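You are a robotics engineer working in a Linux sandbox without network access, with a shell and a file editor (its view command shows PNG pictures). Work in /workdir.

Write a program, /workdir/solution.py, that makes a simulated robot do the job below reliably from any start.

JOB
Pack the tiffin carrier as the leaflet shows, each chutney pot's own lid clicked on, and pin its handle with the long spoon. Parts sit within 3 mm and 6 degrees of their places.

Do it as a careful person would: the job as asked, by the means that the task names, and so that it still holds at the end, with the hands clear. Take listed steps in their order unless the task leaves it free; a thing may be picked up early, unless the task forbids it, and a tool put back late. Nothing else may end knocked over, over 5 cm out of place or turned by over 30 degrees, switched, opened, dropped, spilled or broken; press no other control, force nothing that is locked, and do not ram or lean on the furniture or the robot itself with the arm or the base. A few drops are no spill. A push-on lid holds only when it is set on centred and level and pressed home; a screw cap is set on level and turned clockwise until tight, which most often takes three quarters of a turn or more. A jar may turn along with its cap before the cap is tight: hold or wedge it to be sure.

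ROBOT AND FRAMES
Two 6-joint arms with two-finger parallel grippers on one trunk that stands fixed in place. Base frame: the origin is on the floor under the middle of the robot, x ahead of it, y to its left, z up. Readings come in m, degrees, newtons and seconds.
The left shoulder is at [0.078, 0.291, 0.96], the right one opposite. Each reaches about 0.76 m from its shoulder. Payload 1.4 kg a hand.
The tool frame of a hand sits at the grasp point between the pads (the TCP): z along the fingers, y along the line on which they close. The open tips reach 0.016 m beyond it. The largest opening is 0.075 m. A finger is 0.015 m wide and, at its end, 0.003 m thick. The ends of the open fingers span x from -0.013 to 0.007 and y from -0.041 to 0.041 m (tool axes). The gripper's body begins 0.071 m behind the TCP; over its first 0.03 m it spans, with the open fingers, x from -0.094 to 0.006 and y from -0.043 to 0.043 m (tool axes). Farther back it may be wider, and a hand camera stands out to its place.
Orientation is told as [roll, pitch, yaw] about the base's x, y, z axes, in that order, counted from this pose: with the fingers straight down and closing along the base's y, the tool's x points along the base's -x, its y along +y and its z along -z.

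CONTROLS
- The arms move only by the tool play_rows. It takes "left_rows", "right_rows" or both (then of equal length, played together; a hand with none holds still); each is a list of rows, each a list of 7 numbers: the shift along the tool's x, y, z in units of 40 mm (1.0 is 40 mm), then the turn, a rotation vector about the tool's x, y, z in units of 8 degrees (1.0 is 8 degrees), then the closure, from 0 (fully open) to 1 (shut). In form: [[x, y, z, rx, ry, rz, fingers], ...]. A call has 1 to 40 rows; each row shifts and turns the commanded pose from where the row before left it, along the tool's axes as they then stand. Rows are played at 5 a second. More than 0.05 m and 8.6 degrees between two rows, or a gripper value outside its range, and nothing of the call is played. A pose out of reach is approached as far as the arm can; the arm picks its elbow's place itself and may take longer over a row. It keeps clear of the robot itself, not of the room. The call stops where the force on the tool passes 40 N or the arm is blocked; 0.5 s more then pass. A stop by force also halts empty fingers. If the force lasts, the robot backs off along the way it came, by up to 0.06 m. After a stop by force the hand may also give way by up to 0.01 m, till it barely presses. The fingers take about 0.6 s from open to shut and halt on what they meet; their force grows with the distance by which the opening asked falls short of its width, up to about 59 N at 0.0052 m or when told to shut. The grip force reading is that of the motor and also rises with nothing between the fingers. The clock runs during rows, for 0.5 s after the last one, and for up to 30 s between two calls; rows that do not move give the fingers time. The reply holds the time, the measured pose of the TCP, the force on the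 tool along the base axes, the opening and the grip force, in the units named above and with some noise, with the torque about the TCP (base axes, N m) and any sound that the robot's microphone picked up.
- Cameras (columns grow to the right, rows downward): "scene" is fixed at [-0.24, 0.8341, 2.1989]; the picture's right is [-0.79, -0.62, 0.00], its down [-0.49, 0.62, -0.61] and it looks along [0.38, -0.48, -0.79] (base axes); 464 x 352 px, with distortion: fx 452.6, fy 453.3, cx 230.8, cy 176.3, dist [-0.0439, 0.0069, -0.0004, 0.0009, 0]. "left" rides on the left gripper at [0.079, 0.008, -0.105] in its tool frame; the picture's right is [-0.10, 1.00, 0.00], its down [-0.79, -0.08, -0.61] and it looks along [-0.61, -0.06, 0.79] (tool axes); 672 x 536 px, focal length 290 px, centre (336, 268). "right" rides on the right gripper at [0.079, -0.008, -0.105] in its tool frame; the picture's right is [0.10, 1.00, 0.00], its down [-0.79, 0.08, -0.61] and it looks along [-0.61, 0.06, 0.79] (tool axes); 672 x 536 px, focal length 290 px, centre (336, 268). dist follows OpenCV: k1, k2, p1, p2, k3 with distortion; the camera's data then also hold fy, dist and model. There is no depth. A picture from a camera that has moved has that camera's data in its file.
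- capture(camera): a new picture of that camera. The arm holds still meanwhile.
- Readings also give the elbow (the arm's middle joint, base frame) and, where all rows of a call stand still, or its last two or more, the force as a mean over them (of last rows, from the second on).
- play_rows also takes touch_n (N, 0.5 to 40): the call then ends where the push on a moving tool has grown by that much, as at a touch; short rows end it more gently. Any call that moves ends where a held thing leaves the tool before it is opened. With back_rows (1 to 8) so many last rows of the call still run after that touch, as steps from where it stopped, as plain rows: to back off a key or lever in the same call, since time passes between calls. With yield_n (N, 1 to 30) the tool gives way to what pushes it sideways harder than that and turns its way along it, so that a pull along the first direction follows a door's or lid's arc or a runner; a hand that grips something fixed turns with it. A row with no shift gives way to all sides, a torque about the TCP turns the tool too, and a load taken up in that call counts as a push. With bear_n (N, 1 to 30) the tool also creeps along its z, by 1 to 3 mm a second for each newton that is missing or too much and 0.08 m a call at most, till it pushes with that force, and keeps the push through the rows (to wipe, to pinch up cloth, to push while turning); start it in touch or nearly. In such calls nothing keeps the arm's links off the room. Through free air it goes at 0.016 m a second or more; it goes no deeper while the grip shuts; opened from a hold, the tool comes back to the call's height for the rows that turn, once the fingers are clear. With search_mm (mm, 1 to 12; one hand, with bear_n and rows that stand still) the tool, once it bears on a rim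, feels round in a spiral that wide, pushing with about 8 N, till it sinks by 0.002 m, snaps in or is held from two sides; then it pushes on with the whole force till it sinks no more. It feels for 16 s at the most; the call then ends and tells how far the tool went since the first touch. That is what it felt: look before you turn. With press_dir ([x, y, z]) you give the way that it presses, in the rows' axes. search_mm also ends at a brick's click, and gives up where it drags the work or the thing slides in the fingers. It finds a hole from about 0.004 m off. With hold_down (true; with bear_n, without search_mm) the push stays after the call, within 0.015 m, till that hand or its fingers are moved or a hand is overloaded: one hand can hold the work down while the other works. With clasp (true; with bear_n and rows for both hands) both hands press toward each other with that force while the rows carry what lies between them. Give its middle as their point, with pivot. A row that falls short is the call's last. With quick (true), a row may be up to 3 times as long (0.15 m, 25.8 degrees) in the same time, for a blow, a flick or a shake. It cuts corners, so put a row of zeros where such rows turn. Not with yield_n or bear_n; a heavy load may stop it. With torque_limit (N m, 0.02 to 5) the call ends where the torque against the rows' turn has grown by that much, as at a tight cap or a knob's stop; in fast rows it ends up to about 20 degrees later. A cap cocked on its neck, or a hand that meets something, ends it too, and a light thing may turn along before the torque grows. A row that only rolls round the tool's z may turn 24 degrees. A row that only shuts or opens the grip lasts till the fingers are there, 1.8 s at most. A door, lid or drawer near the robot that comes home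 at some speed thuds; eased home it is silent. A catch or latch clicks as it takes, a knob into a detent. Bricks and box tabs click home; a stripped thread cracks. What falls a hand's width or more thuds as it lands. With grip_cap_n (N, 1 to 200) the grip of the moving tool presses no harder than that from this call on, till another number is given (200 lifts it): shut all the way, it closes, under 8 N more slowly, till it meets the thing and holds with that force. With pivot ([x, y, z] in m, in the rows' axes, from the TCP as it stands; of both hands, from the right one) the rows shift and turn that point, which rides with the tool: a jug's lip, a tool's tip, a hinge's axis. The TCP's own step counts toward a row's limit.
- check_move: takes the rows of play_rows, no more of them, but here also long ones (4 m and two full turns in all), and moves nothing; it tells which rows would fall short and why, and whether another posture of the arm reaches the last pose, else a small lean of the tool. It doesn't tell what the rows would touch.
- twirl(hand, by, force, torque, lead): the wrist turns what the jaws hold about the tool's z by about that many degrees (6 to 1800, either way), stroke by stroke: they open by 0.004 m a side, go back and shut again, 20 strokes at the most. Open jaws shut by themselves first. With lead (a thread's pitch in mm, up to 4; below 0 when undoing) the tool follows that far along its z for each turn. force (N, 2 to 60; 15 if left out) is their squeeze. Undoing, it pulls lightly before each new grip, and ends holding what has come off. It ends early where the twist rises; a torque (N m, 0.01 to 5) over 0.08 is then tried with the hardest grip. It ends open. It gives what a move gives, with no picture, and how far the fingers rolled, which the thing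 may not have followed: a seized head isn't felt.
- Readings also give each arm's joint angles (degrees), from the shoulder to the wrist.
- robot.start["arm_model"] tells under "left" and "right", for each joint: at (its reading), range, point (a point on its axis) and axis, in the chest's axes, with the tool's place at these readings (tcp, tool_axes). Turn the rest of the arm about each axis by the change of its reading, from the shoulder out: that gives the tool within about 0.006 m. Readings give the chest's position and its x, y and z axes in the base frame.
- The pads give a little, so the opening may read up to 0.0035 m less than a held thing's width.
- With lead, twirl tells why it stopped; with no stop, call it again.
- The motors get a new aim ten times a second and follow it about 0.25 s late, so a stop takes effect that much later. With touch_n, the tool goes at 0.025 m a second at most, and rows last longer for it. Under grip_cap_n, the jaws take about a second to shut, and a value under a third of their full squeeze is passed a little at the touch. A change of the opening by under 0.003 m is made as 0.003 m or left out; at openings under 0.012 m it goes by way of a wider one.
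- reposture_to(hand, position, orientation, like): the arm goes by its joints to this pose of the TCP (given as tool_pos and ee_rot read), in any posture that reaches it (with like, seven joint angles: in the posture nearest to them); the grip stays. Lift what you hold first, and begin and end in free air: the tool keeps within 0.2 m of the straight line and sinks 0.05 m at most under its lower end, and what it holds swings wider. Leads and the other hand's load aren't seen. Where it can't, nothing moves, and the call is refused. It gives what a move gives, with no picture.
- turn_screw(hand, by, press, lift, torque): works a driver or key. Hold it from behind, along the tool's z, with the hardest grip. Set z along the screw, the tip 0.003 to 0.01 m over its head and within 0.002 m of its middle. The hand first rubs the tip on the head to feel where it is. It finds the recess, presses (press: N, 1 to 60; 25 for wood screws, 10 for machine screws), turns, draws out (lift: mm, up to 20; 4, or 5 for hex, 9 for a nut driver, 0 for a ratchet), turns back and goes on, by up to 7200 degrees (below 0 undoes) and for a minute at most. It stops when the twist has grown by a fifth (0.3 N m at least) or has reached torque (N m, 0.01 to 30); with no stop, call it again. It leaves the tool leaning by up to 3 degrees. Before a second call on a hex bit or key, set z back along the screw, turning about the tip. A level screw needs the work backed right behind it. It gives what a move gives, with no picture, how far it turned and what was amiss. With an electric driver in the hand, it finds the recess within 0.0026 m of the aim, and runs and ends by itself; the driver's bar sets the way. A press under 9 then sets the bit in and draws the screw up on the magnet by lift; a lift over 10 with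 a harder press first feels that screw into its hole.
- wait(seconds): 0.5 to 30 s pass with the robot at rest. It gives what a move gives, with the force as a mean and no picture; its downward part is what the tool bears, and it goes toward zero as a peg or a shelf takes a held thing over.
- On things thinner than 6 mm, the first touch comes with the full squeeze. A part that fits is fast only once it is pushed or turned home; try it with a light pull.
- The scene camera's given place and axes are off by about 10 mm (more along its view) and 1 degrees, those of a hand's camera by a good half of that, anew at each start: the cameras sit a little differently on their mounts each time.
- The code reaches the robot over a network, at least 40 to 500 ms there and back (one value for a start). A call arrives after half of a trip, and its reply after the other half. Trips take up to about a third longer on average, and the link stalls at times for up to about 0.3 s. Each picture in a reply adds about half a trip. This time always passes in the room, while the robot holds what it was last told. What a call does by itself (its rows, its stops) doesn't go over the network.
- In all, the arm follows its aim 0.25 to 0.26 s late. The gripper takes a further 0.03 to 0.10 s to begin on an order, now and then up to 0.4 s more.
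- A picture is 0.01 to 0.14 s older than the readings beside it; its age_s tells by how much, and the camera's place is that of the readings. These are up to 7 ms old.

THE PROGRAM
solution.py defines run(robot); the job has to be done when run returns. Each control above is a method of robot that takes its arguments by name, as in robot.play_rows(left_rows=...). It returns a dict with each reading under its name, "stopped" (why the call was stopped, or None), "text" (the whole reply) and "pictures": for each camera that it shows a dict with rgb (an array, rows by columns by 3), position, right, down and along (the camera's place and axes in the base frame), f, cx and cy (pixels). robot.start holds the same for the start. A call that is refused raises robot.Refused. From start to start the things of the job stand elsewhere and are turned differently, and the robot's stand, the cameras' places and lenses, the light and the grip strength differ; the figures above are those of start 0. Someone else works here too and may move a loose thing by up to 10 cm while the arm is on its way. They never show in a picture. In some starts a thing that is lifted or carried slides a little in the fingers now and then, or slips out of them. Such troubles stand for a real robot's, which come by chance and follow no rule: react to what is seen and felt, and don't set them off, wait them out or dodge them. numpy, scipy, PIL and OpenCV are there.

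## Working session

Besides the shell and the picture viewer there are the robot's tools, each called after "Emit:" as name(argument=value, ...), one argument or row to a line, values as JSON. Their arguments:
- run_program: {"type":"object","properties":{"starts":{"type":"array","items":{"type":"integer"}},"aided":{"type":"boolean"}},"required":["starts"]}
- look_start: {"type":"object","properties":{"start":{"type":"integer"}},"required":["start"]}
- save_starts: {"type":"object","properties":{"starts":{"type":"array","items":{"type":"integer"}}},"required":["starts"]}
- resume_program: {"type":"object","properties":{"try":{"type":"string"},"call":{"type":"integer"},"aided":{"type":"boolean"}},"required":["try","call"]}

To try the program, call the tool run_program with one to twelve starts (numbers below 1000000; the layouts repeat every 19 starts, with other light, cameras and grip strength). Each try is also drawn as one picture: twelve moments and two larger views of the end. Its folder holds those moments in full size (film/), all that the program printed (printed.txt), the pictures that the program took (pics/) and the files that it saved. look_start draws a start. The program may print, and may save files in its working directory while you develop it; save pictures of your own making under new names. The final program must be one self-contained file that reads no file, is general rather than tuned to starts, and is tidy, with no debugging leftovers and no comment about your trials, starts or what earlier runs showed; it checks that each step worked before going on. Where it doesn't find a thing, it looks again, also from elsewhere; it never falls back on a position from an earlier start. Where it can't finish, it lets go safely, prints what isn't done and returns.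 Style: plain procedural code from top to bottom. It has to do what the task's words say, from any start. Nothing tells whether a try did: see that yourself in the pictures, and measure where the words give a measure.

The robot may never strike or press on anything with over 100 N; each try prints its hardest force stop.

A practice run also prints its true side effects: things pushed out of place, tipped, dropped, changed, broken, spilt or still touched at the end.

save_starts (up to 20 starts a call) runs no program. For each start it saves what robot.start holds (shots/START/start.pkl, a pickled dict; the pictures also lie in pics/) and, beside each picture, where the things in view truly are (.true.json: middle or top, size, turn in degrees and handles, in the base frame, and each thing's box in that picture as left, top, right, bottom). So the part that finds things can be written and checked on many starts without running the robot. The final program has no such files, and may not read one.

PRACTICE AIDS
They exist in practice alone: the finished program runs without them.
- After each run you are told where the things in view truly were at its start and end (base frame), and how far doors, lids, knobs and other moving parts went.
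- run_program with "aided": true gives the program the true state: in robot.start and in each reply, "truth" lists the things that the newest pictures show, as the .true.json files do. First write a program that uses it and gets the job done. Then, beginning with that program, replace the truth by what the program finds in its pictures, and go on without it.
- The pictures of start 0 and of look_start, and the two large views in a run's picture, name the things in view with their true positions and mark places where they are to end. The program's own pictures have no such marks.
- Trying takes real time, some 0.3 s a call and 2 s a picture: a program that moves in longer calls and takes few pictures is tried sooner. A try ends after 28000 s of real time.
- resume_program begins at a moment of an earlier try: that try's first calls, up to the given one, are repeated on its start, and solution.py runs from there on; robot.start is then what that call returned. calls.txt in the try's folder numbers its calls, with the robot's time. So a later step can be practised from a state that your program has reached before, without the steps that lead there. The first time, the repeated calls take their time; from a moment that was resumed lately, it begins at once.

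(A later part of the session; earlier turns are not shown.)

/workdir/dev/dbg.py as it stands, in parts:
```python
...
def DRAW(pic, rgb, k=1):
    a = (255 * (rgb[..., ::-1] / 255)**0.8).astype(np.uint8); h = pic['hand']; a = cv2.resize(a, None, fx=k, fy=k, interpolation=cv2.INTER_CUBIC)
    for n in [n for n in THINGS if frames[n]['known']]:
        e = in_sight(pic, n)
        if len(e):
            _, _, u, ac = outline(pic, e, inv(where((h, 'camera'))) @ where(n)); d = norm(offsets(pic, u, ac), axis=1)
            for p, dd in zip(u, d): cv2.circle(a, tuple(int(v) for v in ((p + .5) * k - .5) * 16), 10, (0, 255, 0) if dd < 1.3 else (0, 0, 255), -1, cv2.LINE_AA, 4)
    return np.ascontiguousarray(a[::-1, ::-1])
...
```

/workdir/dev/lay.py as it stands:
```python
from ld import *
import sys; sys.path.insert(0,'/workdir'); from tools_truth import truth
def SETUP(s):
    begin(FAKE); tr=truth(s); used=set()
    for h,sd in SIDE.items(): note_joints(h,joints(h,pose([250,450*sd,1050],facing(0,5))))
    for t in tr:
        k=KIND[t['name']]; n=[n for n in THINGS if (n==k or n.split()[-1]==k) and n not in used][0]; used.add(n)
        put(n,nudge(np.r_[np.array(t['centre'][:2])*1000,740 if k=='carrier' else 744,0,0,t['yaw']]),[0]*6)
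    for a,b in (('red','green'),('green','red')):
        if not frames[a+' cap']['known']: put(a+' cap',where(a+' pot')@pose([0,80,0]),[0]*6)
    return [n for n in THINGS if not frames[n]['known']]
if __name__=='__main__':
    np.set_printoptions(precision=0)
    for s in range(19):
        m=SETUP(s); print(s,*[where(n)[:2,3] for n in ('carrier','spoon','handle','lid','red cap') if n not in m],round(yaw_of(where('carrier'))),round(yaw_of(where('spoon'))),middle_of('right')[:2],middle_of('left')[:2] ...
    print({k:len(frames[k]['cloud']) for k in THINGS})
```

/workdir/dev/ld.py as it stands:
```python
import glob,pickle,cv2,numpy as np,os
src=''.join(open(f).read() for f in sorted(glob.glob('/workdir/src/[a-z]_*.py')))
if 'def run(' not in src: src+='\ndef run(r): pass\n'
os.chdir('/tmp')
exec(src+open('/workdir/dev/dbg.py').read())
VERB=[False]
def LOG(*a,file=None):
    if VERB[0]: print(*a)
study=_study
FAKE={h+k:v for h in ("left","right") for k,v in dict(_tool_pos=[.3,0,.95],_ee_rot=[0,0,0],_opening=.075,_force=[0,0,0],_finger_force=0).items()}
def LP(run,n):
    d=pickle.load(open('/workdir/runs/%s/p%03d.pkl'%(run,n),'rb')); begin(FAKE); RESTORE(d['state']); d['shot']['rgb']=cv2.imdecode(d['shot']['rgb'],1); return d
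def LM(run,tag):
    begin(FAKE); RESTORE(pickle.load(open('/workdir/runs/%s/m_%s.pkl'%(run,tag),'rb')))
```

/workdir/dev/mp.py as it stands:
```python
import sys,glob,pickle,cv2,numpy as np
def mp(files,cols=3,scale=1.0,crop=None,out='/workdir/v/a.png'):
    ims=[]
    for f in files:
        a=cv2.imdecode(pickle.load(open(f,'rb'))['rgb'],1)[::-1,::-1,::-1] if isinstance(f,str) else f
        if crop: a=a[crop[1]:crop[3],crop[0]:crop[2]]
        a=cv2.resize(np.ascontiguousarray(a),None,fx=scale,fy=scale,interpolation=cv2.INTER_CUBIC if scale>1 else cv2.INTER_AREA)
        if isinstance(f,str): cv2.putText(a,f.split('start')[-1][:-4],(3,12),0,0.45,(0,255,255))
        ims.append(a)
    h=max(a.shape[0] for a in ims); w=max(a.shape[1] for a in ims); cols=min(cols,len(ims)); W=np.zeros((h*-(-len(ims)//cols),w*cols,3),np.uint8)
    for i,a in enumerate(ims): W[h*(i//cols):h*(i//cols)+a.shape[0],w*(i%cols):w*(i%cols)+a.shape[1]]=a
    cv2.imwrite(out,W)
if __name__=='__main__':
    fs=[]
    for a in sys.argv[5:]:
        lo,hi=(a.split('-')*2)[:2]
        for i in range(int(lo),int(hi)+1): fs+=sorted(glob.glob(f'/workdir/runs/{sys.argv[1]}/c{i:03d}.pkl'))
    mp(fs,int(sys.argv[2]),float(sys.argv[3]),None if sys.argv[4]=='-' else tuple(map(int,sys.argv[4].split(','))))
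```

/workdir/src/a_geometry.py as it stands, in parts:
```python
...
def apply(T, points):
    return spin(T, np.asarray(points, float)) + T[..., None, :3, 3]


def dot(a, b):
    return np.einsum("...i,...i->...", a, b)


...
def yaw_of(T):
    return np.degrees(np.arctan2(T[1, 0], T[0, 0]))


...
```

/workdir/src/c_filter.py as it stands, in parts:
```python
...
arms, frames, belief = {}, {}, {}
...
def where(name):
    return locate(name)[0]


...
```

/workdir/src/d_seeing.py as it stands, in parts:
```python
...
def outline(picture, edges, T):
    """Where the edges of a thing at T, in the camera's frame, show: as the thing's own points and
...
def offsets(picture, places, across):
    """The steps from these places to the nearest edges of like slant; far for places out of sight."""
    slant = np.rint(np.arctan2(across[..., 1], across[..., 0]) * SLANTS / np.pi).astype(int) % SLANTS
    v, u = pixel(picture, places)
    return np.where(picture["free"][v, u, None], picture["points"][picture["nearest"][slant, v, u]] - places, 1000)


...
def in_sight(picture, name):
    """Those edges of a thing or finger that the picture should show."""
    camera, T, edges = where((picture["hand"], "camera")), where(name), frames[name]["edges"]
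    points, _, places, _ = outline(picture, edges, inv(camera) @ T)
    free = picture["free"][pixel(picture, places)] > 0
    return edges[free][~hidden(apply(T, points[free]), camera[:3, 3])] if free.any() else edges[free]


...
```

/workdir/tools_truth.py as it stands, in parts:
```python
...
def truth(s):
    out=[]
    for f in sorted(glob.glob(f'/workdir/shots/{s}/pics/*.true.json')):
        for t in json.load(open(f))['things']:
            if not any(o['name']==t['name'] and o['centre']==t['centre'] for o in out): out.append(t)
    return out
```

```bash
cd /workdir/dev; python3 - <<'E'
import sys; sys.path.insert(0,'/workdir'); from tools_truth import truth
seen=set()
for t in truth(0):
    if t['name'] not in seen: seen.add(t['name']); print({k:v for k,v in t.items() if k not in('box','centre')})
E
cat > t9.py <<'E'
from ld import *
import sys
R={'idli':[],'vada':[],'cap':[],'pot':[]}
for run in ('013_start0','013_start15'):
    for f in sorted(glob.glob('/workdir/runs/%s/p*.pkl'%run)):
        n=int(f[-7:-4])
        if n<27: continue
        d=LP(run,n); h=d['hand']; pic=study(h,d['shot'])
        for name,s in pic['shares'].items():
            k=frames[name]['kind']
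            if k in R and s and s>0.5 and frames[name]['on'] is None:
                e=in_sight(pic,name); T=inv(where((h,'camera')))@where(name)
                if norm(T[:3,3])>260: continue
                p,side,u,ac=outline(pic,e,T); st=offsets(pic,u,ac); L=norm(ac,axis=1); miss=dot(st,ac)/L*apply(T,p)[:,2]*L/pic['f']
                ok=norm(st,axis=1)<6
                R[k]+=list(zip(np.degrees(np.arcsin(side[ok,2])),miss[ok]))
for k,v in R.items():
    v=np.array(v); print(k,*['%d:%.2f(%d)'%(a+5,np.median(v[(v[:,0]>a)&(v[:,0]<=a+10),1]),((v[:,0]>a)&(v[:,0]<=a+10)).sum()) for a in range(-90,90,10) if ((v[:,0]>a)&(v[:,0]<=a+10)).sum()>3])
E
python3 t9.py
```

```text
{'name': 'tiffin carrier', 'size': [0.146, 0.136, 0.173], 'yaw': -104.0, 'tilt': 0, 'foot_top_z': [0.74, 0.913]}
{'name': 'idli', 'size': [0.046, 0.046, 0.019], 'yaw': -88.0, 'tilt': 0, 'foot_top_z': [0.744, 0.763]}
{'name': 'steel tier', 'size': [0.136, 0.136, 0.046], 'yaw': -88.0, 'tilt': 0, 'foot_top_z': [0.744, 0.79]}
{'name': 'mint chutney pot', 'size': [0.044, 0.044, 0.026], 'yaw': -88.0, 'tilt': 0, 'foot_top_z': [0.744, 0.77]}
{'name': 'tomato chutney pot', 'size': [0.044, 0.044, 0.026], 'yaw': -88.0, 'tilt': 0, 'foot_top_z': [0.744, 0.77]}
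{'name': 'vada', 'size': [0.052, 0.052, 0.02], 'yaw': -88.0, 'tilt': 0, 'foot_top_z': [0.744, 0.764]}
{'name': 'tiffin lid', 'size': [0.136, 0.136, 0.027], 'yaw': -88.0, 'tilt': 0, 'foot_top_z': [0.744, 0.771]}
{'name': 'carrying handle', 'size': [0.156, 0.037, 0.066], 'yaw': -88.0, 'tilt': 0, 'foot_top_z': [0.744, 0.81]}
{'name': 'long tiffin spoon', 'size': [0.218, 0.031, 0.007], 'yaw': -88.0, 'tilt': 0, 'foot_top_z': [0.751, 0.757]}
{'name': 'green pot lid', 'size': [0.052, 0.052, 0.01], 'yaw': -88.0, 'tilt': 0, 'foot_top_z': [0.744, 0.753]}
idli -65:-0.15(14) -55:0.14(17) -45:0.13(33) -35:-0.03(53) -25:0.14(60) -15:0.08(70) -5:-0.04(73) 5:-0.02(119) 15:0.07(91) 25:0.03(92) 35:-0.10(93) 45:0.14(67) 55:0.11(28) 65:0.17(31) 75:0.38(24) 85:-0.85(4)
vada -75:0.07(16) -65:0.21(35) -55:0.13(40) -45:-0.08(50) -35:0.01(66) -25:0.09(53) -15:0.20(43) -5:0.37(29) 5:0.17(31) 15:-0.10(31) 25:0.00(35) 35:0.10(54) 45:0.07(74) 55:0.01(44) 65:0.11(40) 75:0.10(43) 85:-0.07(17)Traceback (most recent call last):
  File "/workdir/dev/t9.py", line 18, in <module>
    v=np.array(v); print(k,*['%d:%.2f(%d)'%(a+5,np.median(v[(v[:,0]>a)&(v[:,0]<=a+10),1]),((v[:,0]>a)&(v[:,0]<=a+10)).sum()) for a in range(-90,90,10) if ((v[:,0]>a)&(v[:,0]<=a+10)).sum()>3])
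                                                                                                                                                            ~^^^^^
IndexError: too many indices for array: array is 1-dimensional, but 2 were indexed
```

```bash
cd /workdir; grep -E "TRUTH|mine|in hand|grip plan|grip right|MOVED" runs/013_start15/log.txt | sed -n '14,200p' | cut -c1-200 | sed 's/\[0.39[0-9]*, -0.06[0-9]*, 0.826\]//'
```

```text
65 grip right 0.0 4 -> 43.2 5.4
67   MOVED first idli 0.8345319303643453
67 in hand first idli [0.64 0.24 5.8 ] [-0.32 -6.83  0.44]
69 TRUTH top first idli  -79.0 0 idli(21.3 -26.6 79 t11)
69   mine [ 21.55 -24.23  80.55]
71 TRUTH near first idli  -79.0 0 idli(26.0 -28.5 21 t10)
71   mine [ 26.63 -26.1   21.8 ]
73   MOVED first idli 0.7087105056171106
73 TRUTH at first idli  -79.0 0 idli(27.0 -28.7 7 t10)
73   mine [ 26.72 -25.34   5.64]
74 grip right 54.0 200 -> 54.2 0.0
76 TRUTH done first idli  -79.0 0 idli(29.0 -29.1 4 t0)
76   mine [ 29.3 -29.5   3.1]
76 grip plan second idli right style/turn,tilt/gap,spare x2 [ 0.   5.   0.  24.  -7.  39.1 45.6  3.6 24.5]
77 grip right 64.0 200 -> 64.2 0.1
83 grip right 0.0 4 -> 43.1 4.9
85   MOVED second idli 0.8902728703820721
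85 in hand second idli [-1.95  0.24  1.04] [ 0.19 -2.92 -0.13]
88   MOVED carrier 0.5694826470958262
88 TRUTH top second idli  -79.0 0 idli(29.0 -29.1 4 t0) idli(-30.8 -27.6 89 t7)
88   mine [-28.94 -28.57  91.12]
90 TRUTH near second idli  -79.0 0 idli(29.0 -29.1 4 t0) idli(-27.7 -27.2 21 t8)
90   mine [-24.94 -27.21  21.87]
93   MOVED second idli 0.6460158267814349
93 TRUTH at second idli  -79.0 0 idli(29.0 -29.1 4 t0) idli(-28.5 -26.0 5 t7)
93   mine [-24.7  -26.19   4.56]
94 grip right 49.0 200 -> 49.1 0.0
96 TRUTH done second idli  -79.0 0 idli(29.0 -29.1 4 t0) idli(-27.9 -28.2 4 t0)
96   mine [ 29.4 -29.2   3.2] [-27.6 -28.7   3.1]
96 grip plan third idli right style/turn,tilt/gap,spare x2 [ 0.  40.   0.  72.  -7.  28.9 49.   4.8 57.9]
97 grip right 64.0 200 -> 64.1 0.0
107 grip right 0.0 4 -> 43.9 3.1
109 in hand third idli [0.82 0.01 0.52] [ 0.09 -0.26 -0.63]
112   MOVED third idli 0.6735949109771583
112 TRUTH top third idli  -79.0 0 idli(29.0 -29.1 4 t0) idli(-27.9 -28.2 4 t0) idli(22.0 24.2 78 t7)
112   mine [24.09 28.01 80.52]
114 TRUTH near third idli  -79.0 0 idli(29.0 -29.1 4 t0) idli(-27.9 -28.2 4 t0) idli(27.1 24.3 18 t8)
114   mine [28.38 28.36 21.18]
117   MOVED carrier 0.4744393244434792
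117   MOVED third idli 0.6070286674639731
117 TRUTH at third idli  -79.0 0 idli(29.0 -29.1 4 t0) idli(-27.9 -28.2 4 t0) idli(25.8 22.5 3 t9)
117   mine [29.12 30.45  4.64]
118 grip right 51.0 200 -> 50.8 0.1
120 TRUTH done third idli  -79.0 0 idli(29.0 -29.1 4 t0) idli(-27.9 -28.2 4 t0) idli(26.6 21.3 4 t0)
120   mine [ 28.9 -29.1   3.8] [-28.  -28.7   4. ] [28.9 28.1  3.1]
120 grip plan fourth idli right style/turn,tilt/gap,spare x2 [  0.   35.    0.  136.    7.   49.2  50.6   2.7  62. ]
121 grip right 64.0 200 -> 63.8 0.0
127 grip right 0.0 4 -> 42.6 4.0
129   MOVED fourth idli 0.721746146422261
129 in hand fourth idli [-2.43  1.48  4.52] [ 0.9  -2.62 -1.92]
132   MOVED fourth idli 0.5947530258655884
132 TRUTH top fourth idli  -79.0 0 idli(29.0 -29.1 4 t0) idli(-27.9 -28.2 4 t0) idli(-24.7 30.3 82 t9) idli(26.6 21.3 4 t0)
132   mine [-35.29  37.72  81.48]
134   MOVED fourth idli 0.6712567446880914
134 TRUTH near fourth idli  -79.0 0 idli(29.0 -29.1 4 t0) idli(-27.9 -28.2 4 t0) idli(-15.4 20.3 22 t13) idli(26.6 21.3 4 t0)
134   mine [-23.99  24.11  25.59]
144   MOVED fourth idli 0.6124315920885258
144 TRUTH at fourth idli  -79.0 0 idli(29.0 -29.1 4 t0) idli(-27.9 -28.2 4 t0) idli(-16.0 22.5 4 t10) idli(29.5 20.8 4 t0)
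144   mine [-29.11  28.21   4.13]
145 grip right 49.0 200 -> 48.5 0.1
147   MOVED fourth idli 0.27903675527195865
147 TRUTH done fourth idli  -79.0 0 idli(29.0 -29.1 4 t0) idli(-27.9 -28.2 4 t0) idli(-16.4 20.5 4 t0) idli(29.5 20.8 4 t0)
147   mine [ 28.9 -29.1   4. ] [-28.  -28.6   4. ] [28.9 28.1  3.1] [-17.7  21.1   3.4]
149 grip plan first tier left style/turn,tilt/gap,spare x2 [ 180.    15.     0.  -160.     0.    50.    56.1   21.2   25.6]
```

```bash
cd /workdir/dev; cat > t8.py <<'E'
from mp import mp
from ld import *
ims=[]
for run,ns in (('013_start15',(45,46,47,49)),('013_start15',(59,60,61,63)),('013_start15',(66,67,68,70))):
  for m in ns:
    d=LP(run,m); h=d['hand']; pic=study(h,d['shot'])
    a=DRAW(pic,d['shot']['rgb'],3); ims.append(a[225*3:365*3,260*3:410*3])
mp(ims,4)
E
python3 t8.py
```

```text
(no output)
```

View /workdir/v/a.png

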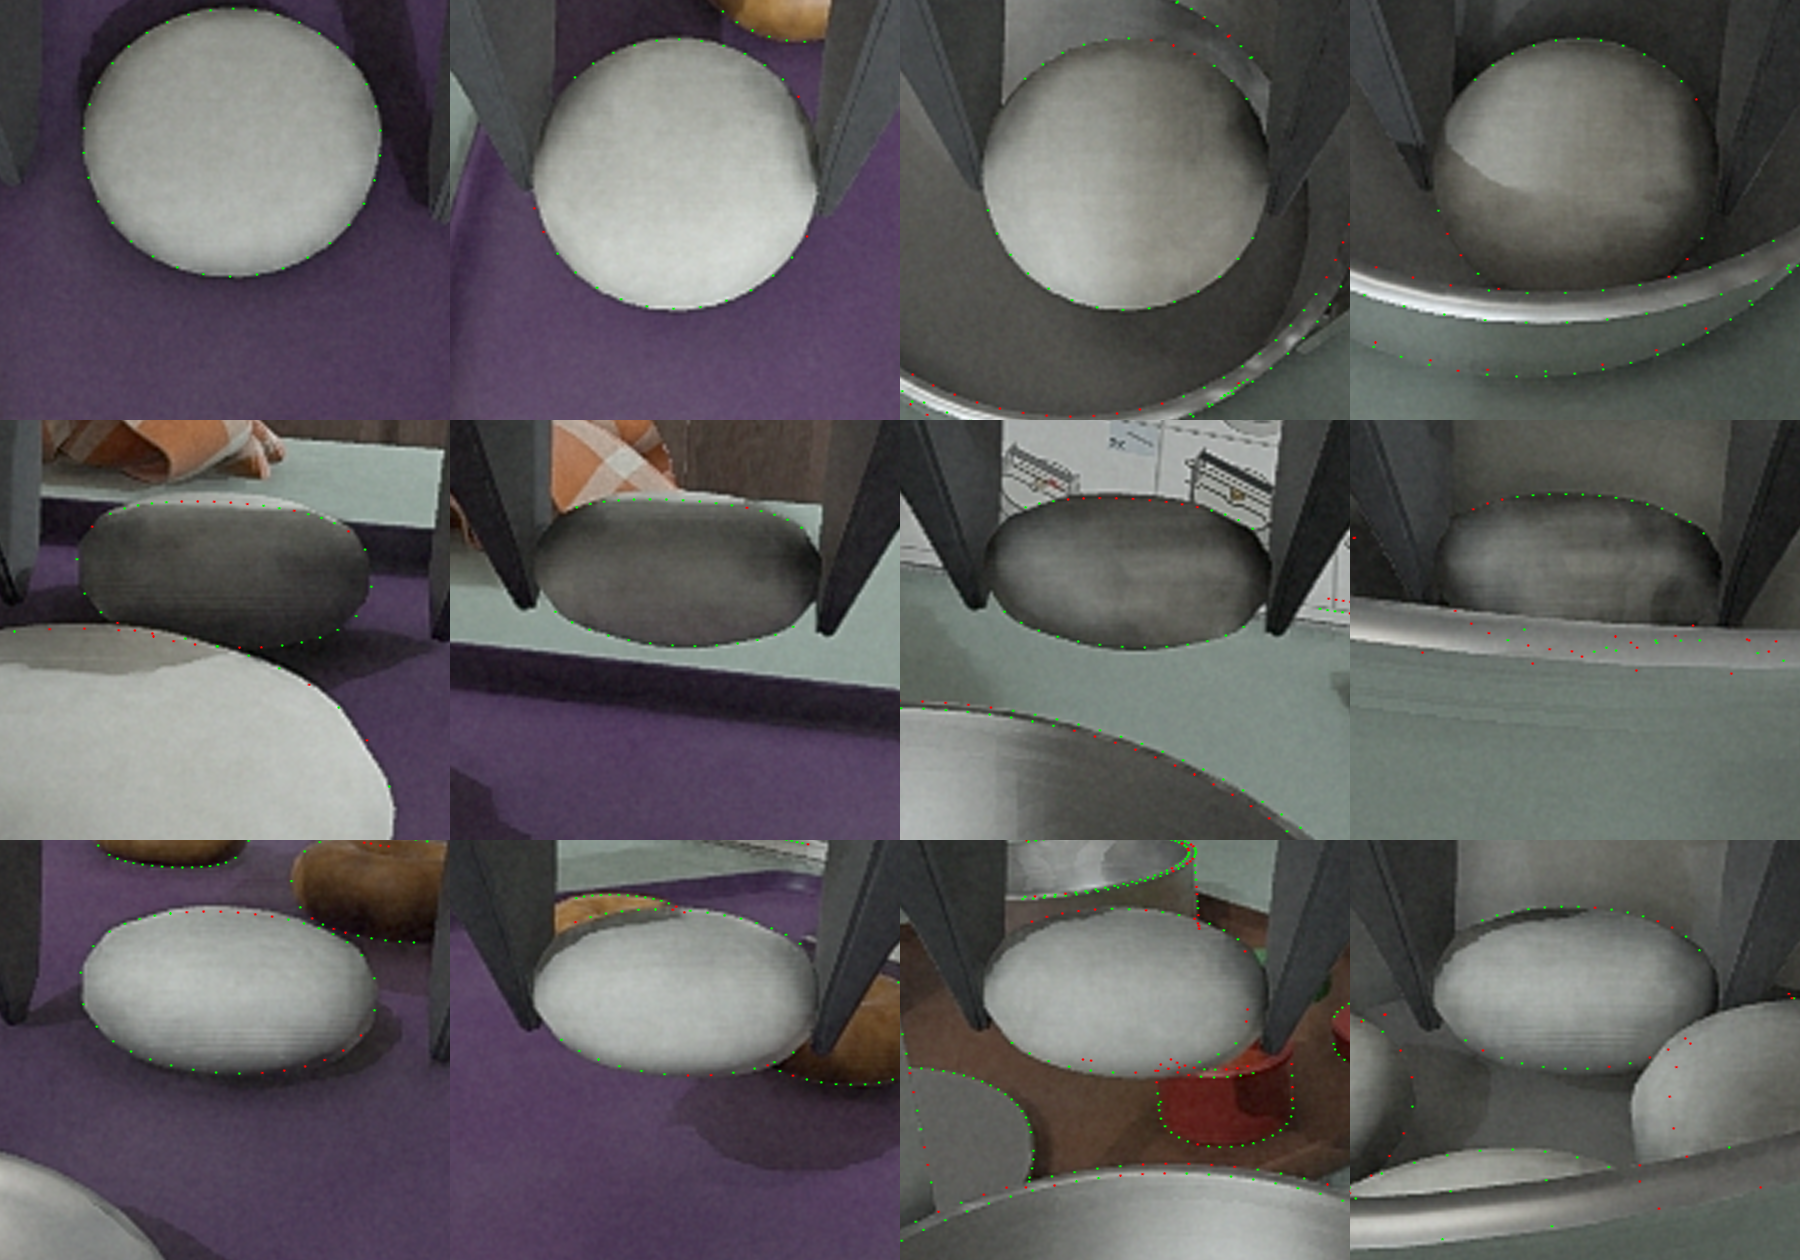

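```bash
cd /workdir/dev; cat > t8.py <<'E'
from mp import mp
from ld import *
ims=[]
for run,ns in (('013_start15',(51,52)),):
  for m in ns:
    d=LP(run,m); h=d['hand']; pic=study(h,d['shot'])
    a=DRAW(pic,d['shot']['rgb'],2); ims.append(a[330*2:536*2])
mp(ims,1,1.3)
E
python3 t8.py; grep -o "spo:[0-9.]*" ../runs/013_start0/log.txt | tr '\n' ' '
```

```text
spo:0.94 spo:0.93 spo:0.84 spo:0.9 spo:0.93 spo:0.8 spo:0.93 spo:0.95 spo:0.94 spo:0.85 spo:0.9 spo:0.93 spo:0.82 spo:0.62 spo:0.62 spo:0.66 spo:0.81 
```

View /workdir/v/a.png

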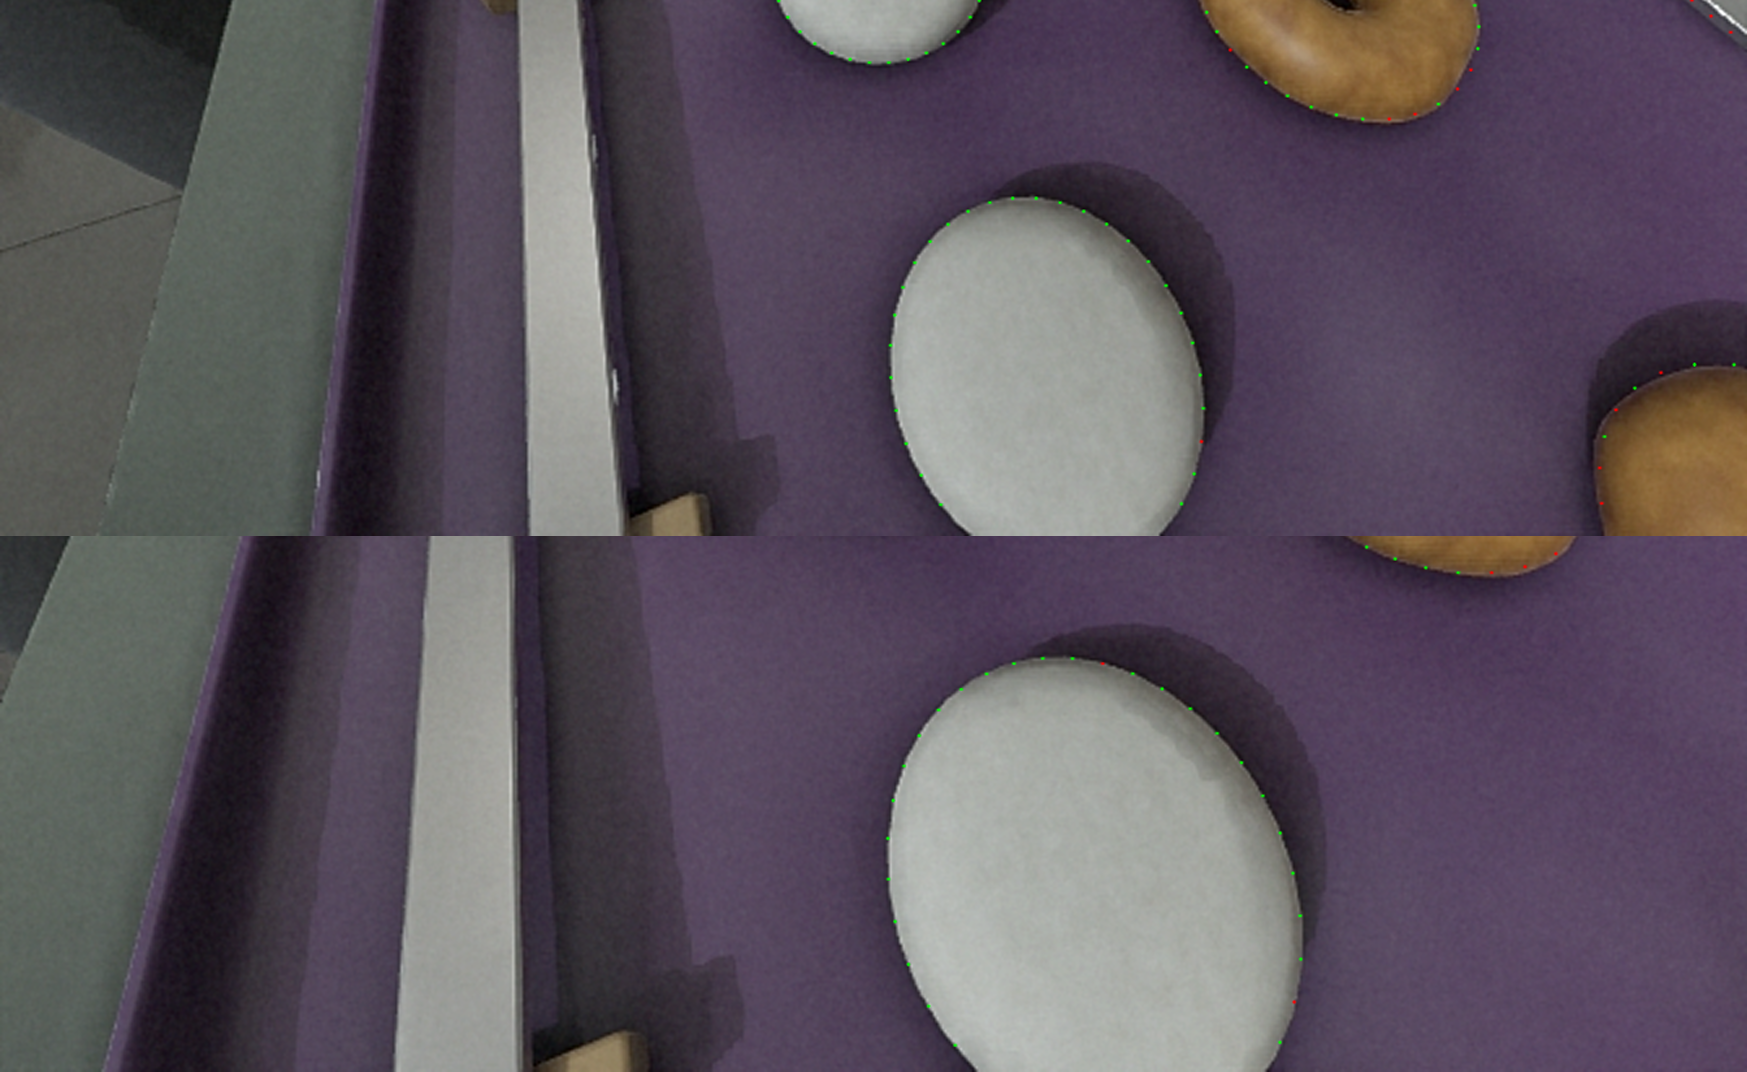

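```bash
cd /workdir/dev; cat > t8.py <<'E'
from mp import mp
from lay import *
LM('013_start15','surveyed'); print(where('spoon')[:3,3], yaw_of(where('spoon'))); print([ (t['centre'],t['yaw']) for t in truth(15) if 'spoon' in t['name']])
mp([cv2.imread('/workdir/runs/013_start15/o%03d.jpg'%n) for n in (1,2,3,4)],2)
E
python3 t8.py; grep -o "^[0-9]* pic [0-9]* [a-z]*\|spo:[0-9.]*" ../runs/013_start15/log.txt | head -50| tr '\n' ' '; grep -o "spo:[0-9.]*" ../runs/013_start15/finds.txt | tr '\n' ' '
```

```text
[ 704.48 -215.8   744.03] -86.67155866015668
[([0.333, -0.358, 0.754], -91.0)]
2 pic 1 right 4 pic 2 right 6 pic 3 right 8 pic 4 right spo:0.56 10 pic 5 right 12 pic 6 right 14 pic 7 right spo:0.34 16 pic 8 right spo:0.56 18 pic 9 right spo:0.57 21 pic 10 left 23 pic 11 left 25 pic 12 left 27 pic 13 left 29 pic 14 left 31 pic 15 left 33 pic 16 left 35 pic 17 left 37 pic 18 left 38 pic 19 right 38 pic 20 right 38 pic 21 right 38 pic 22 right spo:0.75 38 pic 23 right 38 pic 24 right 38 pic 25 right spo:0.45 38 pic 26 right spo:0.69 38 pic 27 right spo:0.83 38 pic 28 left 38 pic 29 left 38 pic 30 left 38 pic 31 left 38 pic 32 left 38 pic 33 left 38 pic 34 left 38 pic 35 left 38 pic 36 left 41 pic 37 left spo:0.69 44 pic 38 left spo:0.48 47 pic 39 left spo:0.65 spo:0.67 spo:0.63 spo:0.68 spo:0.64 spo:0.65 spo:0.67 spo:0.65 
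```

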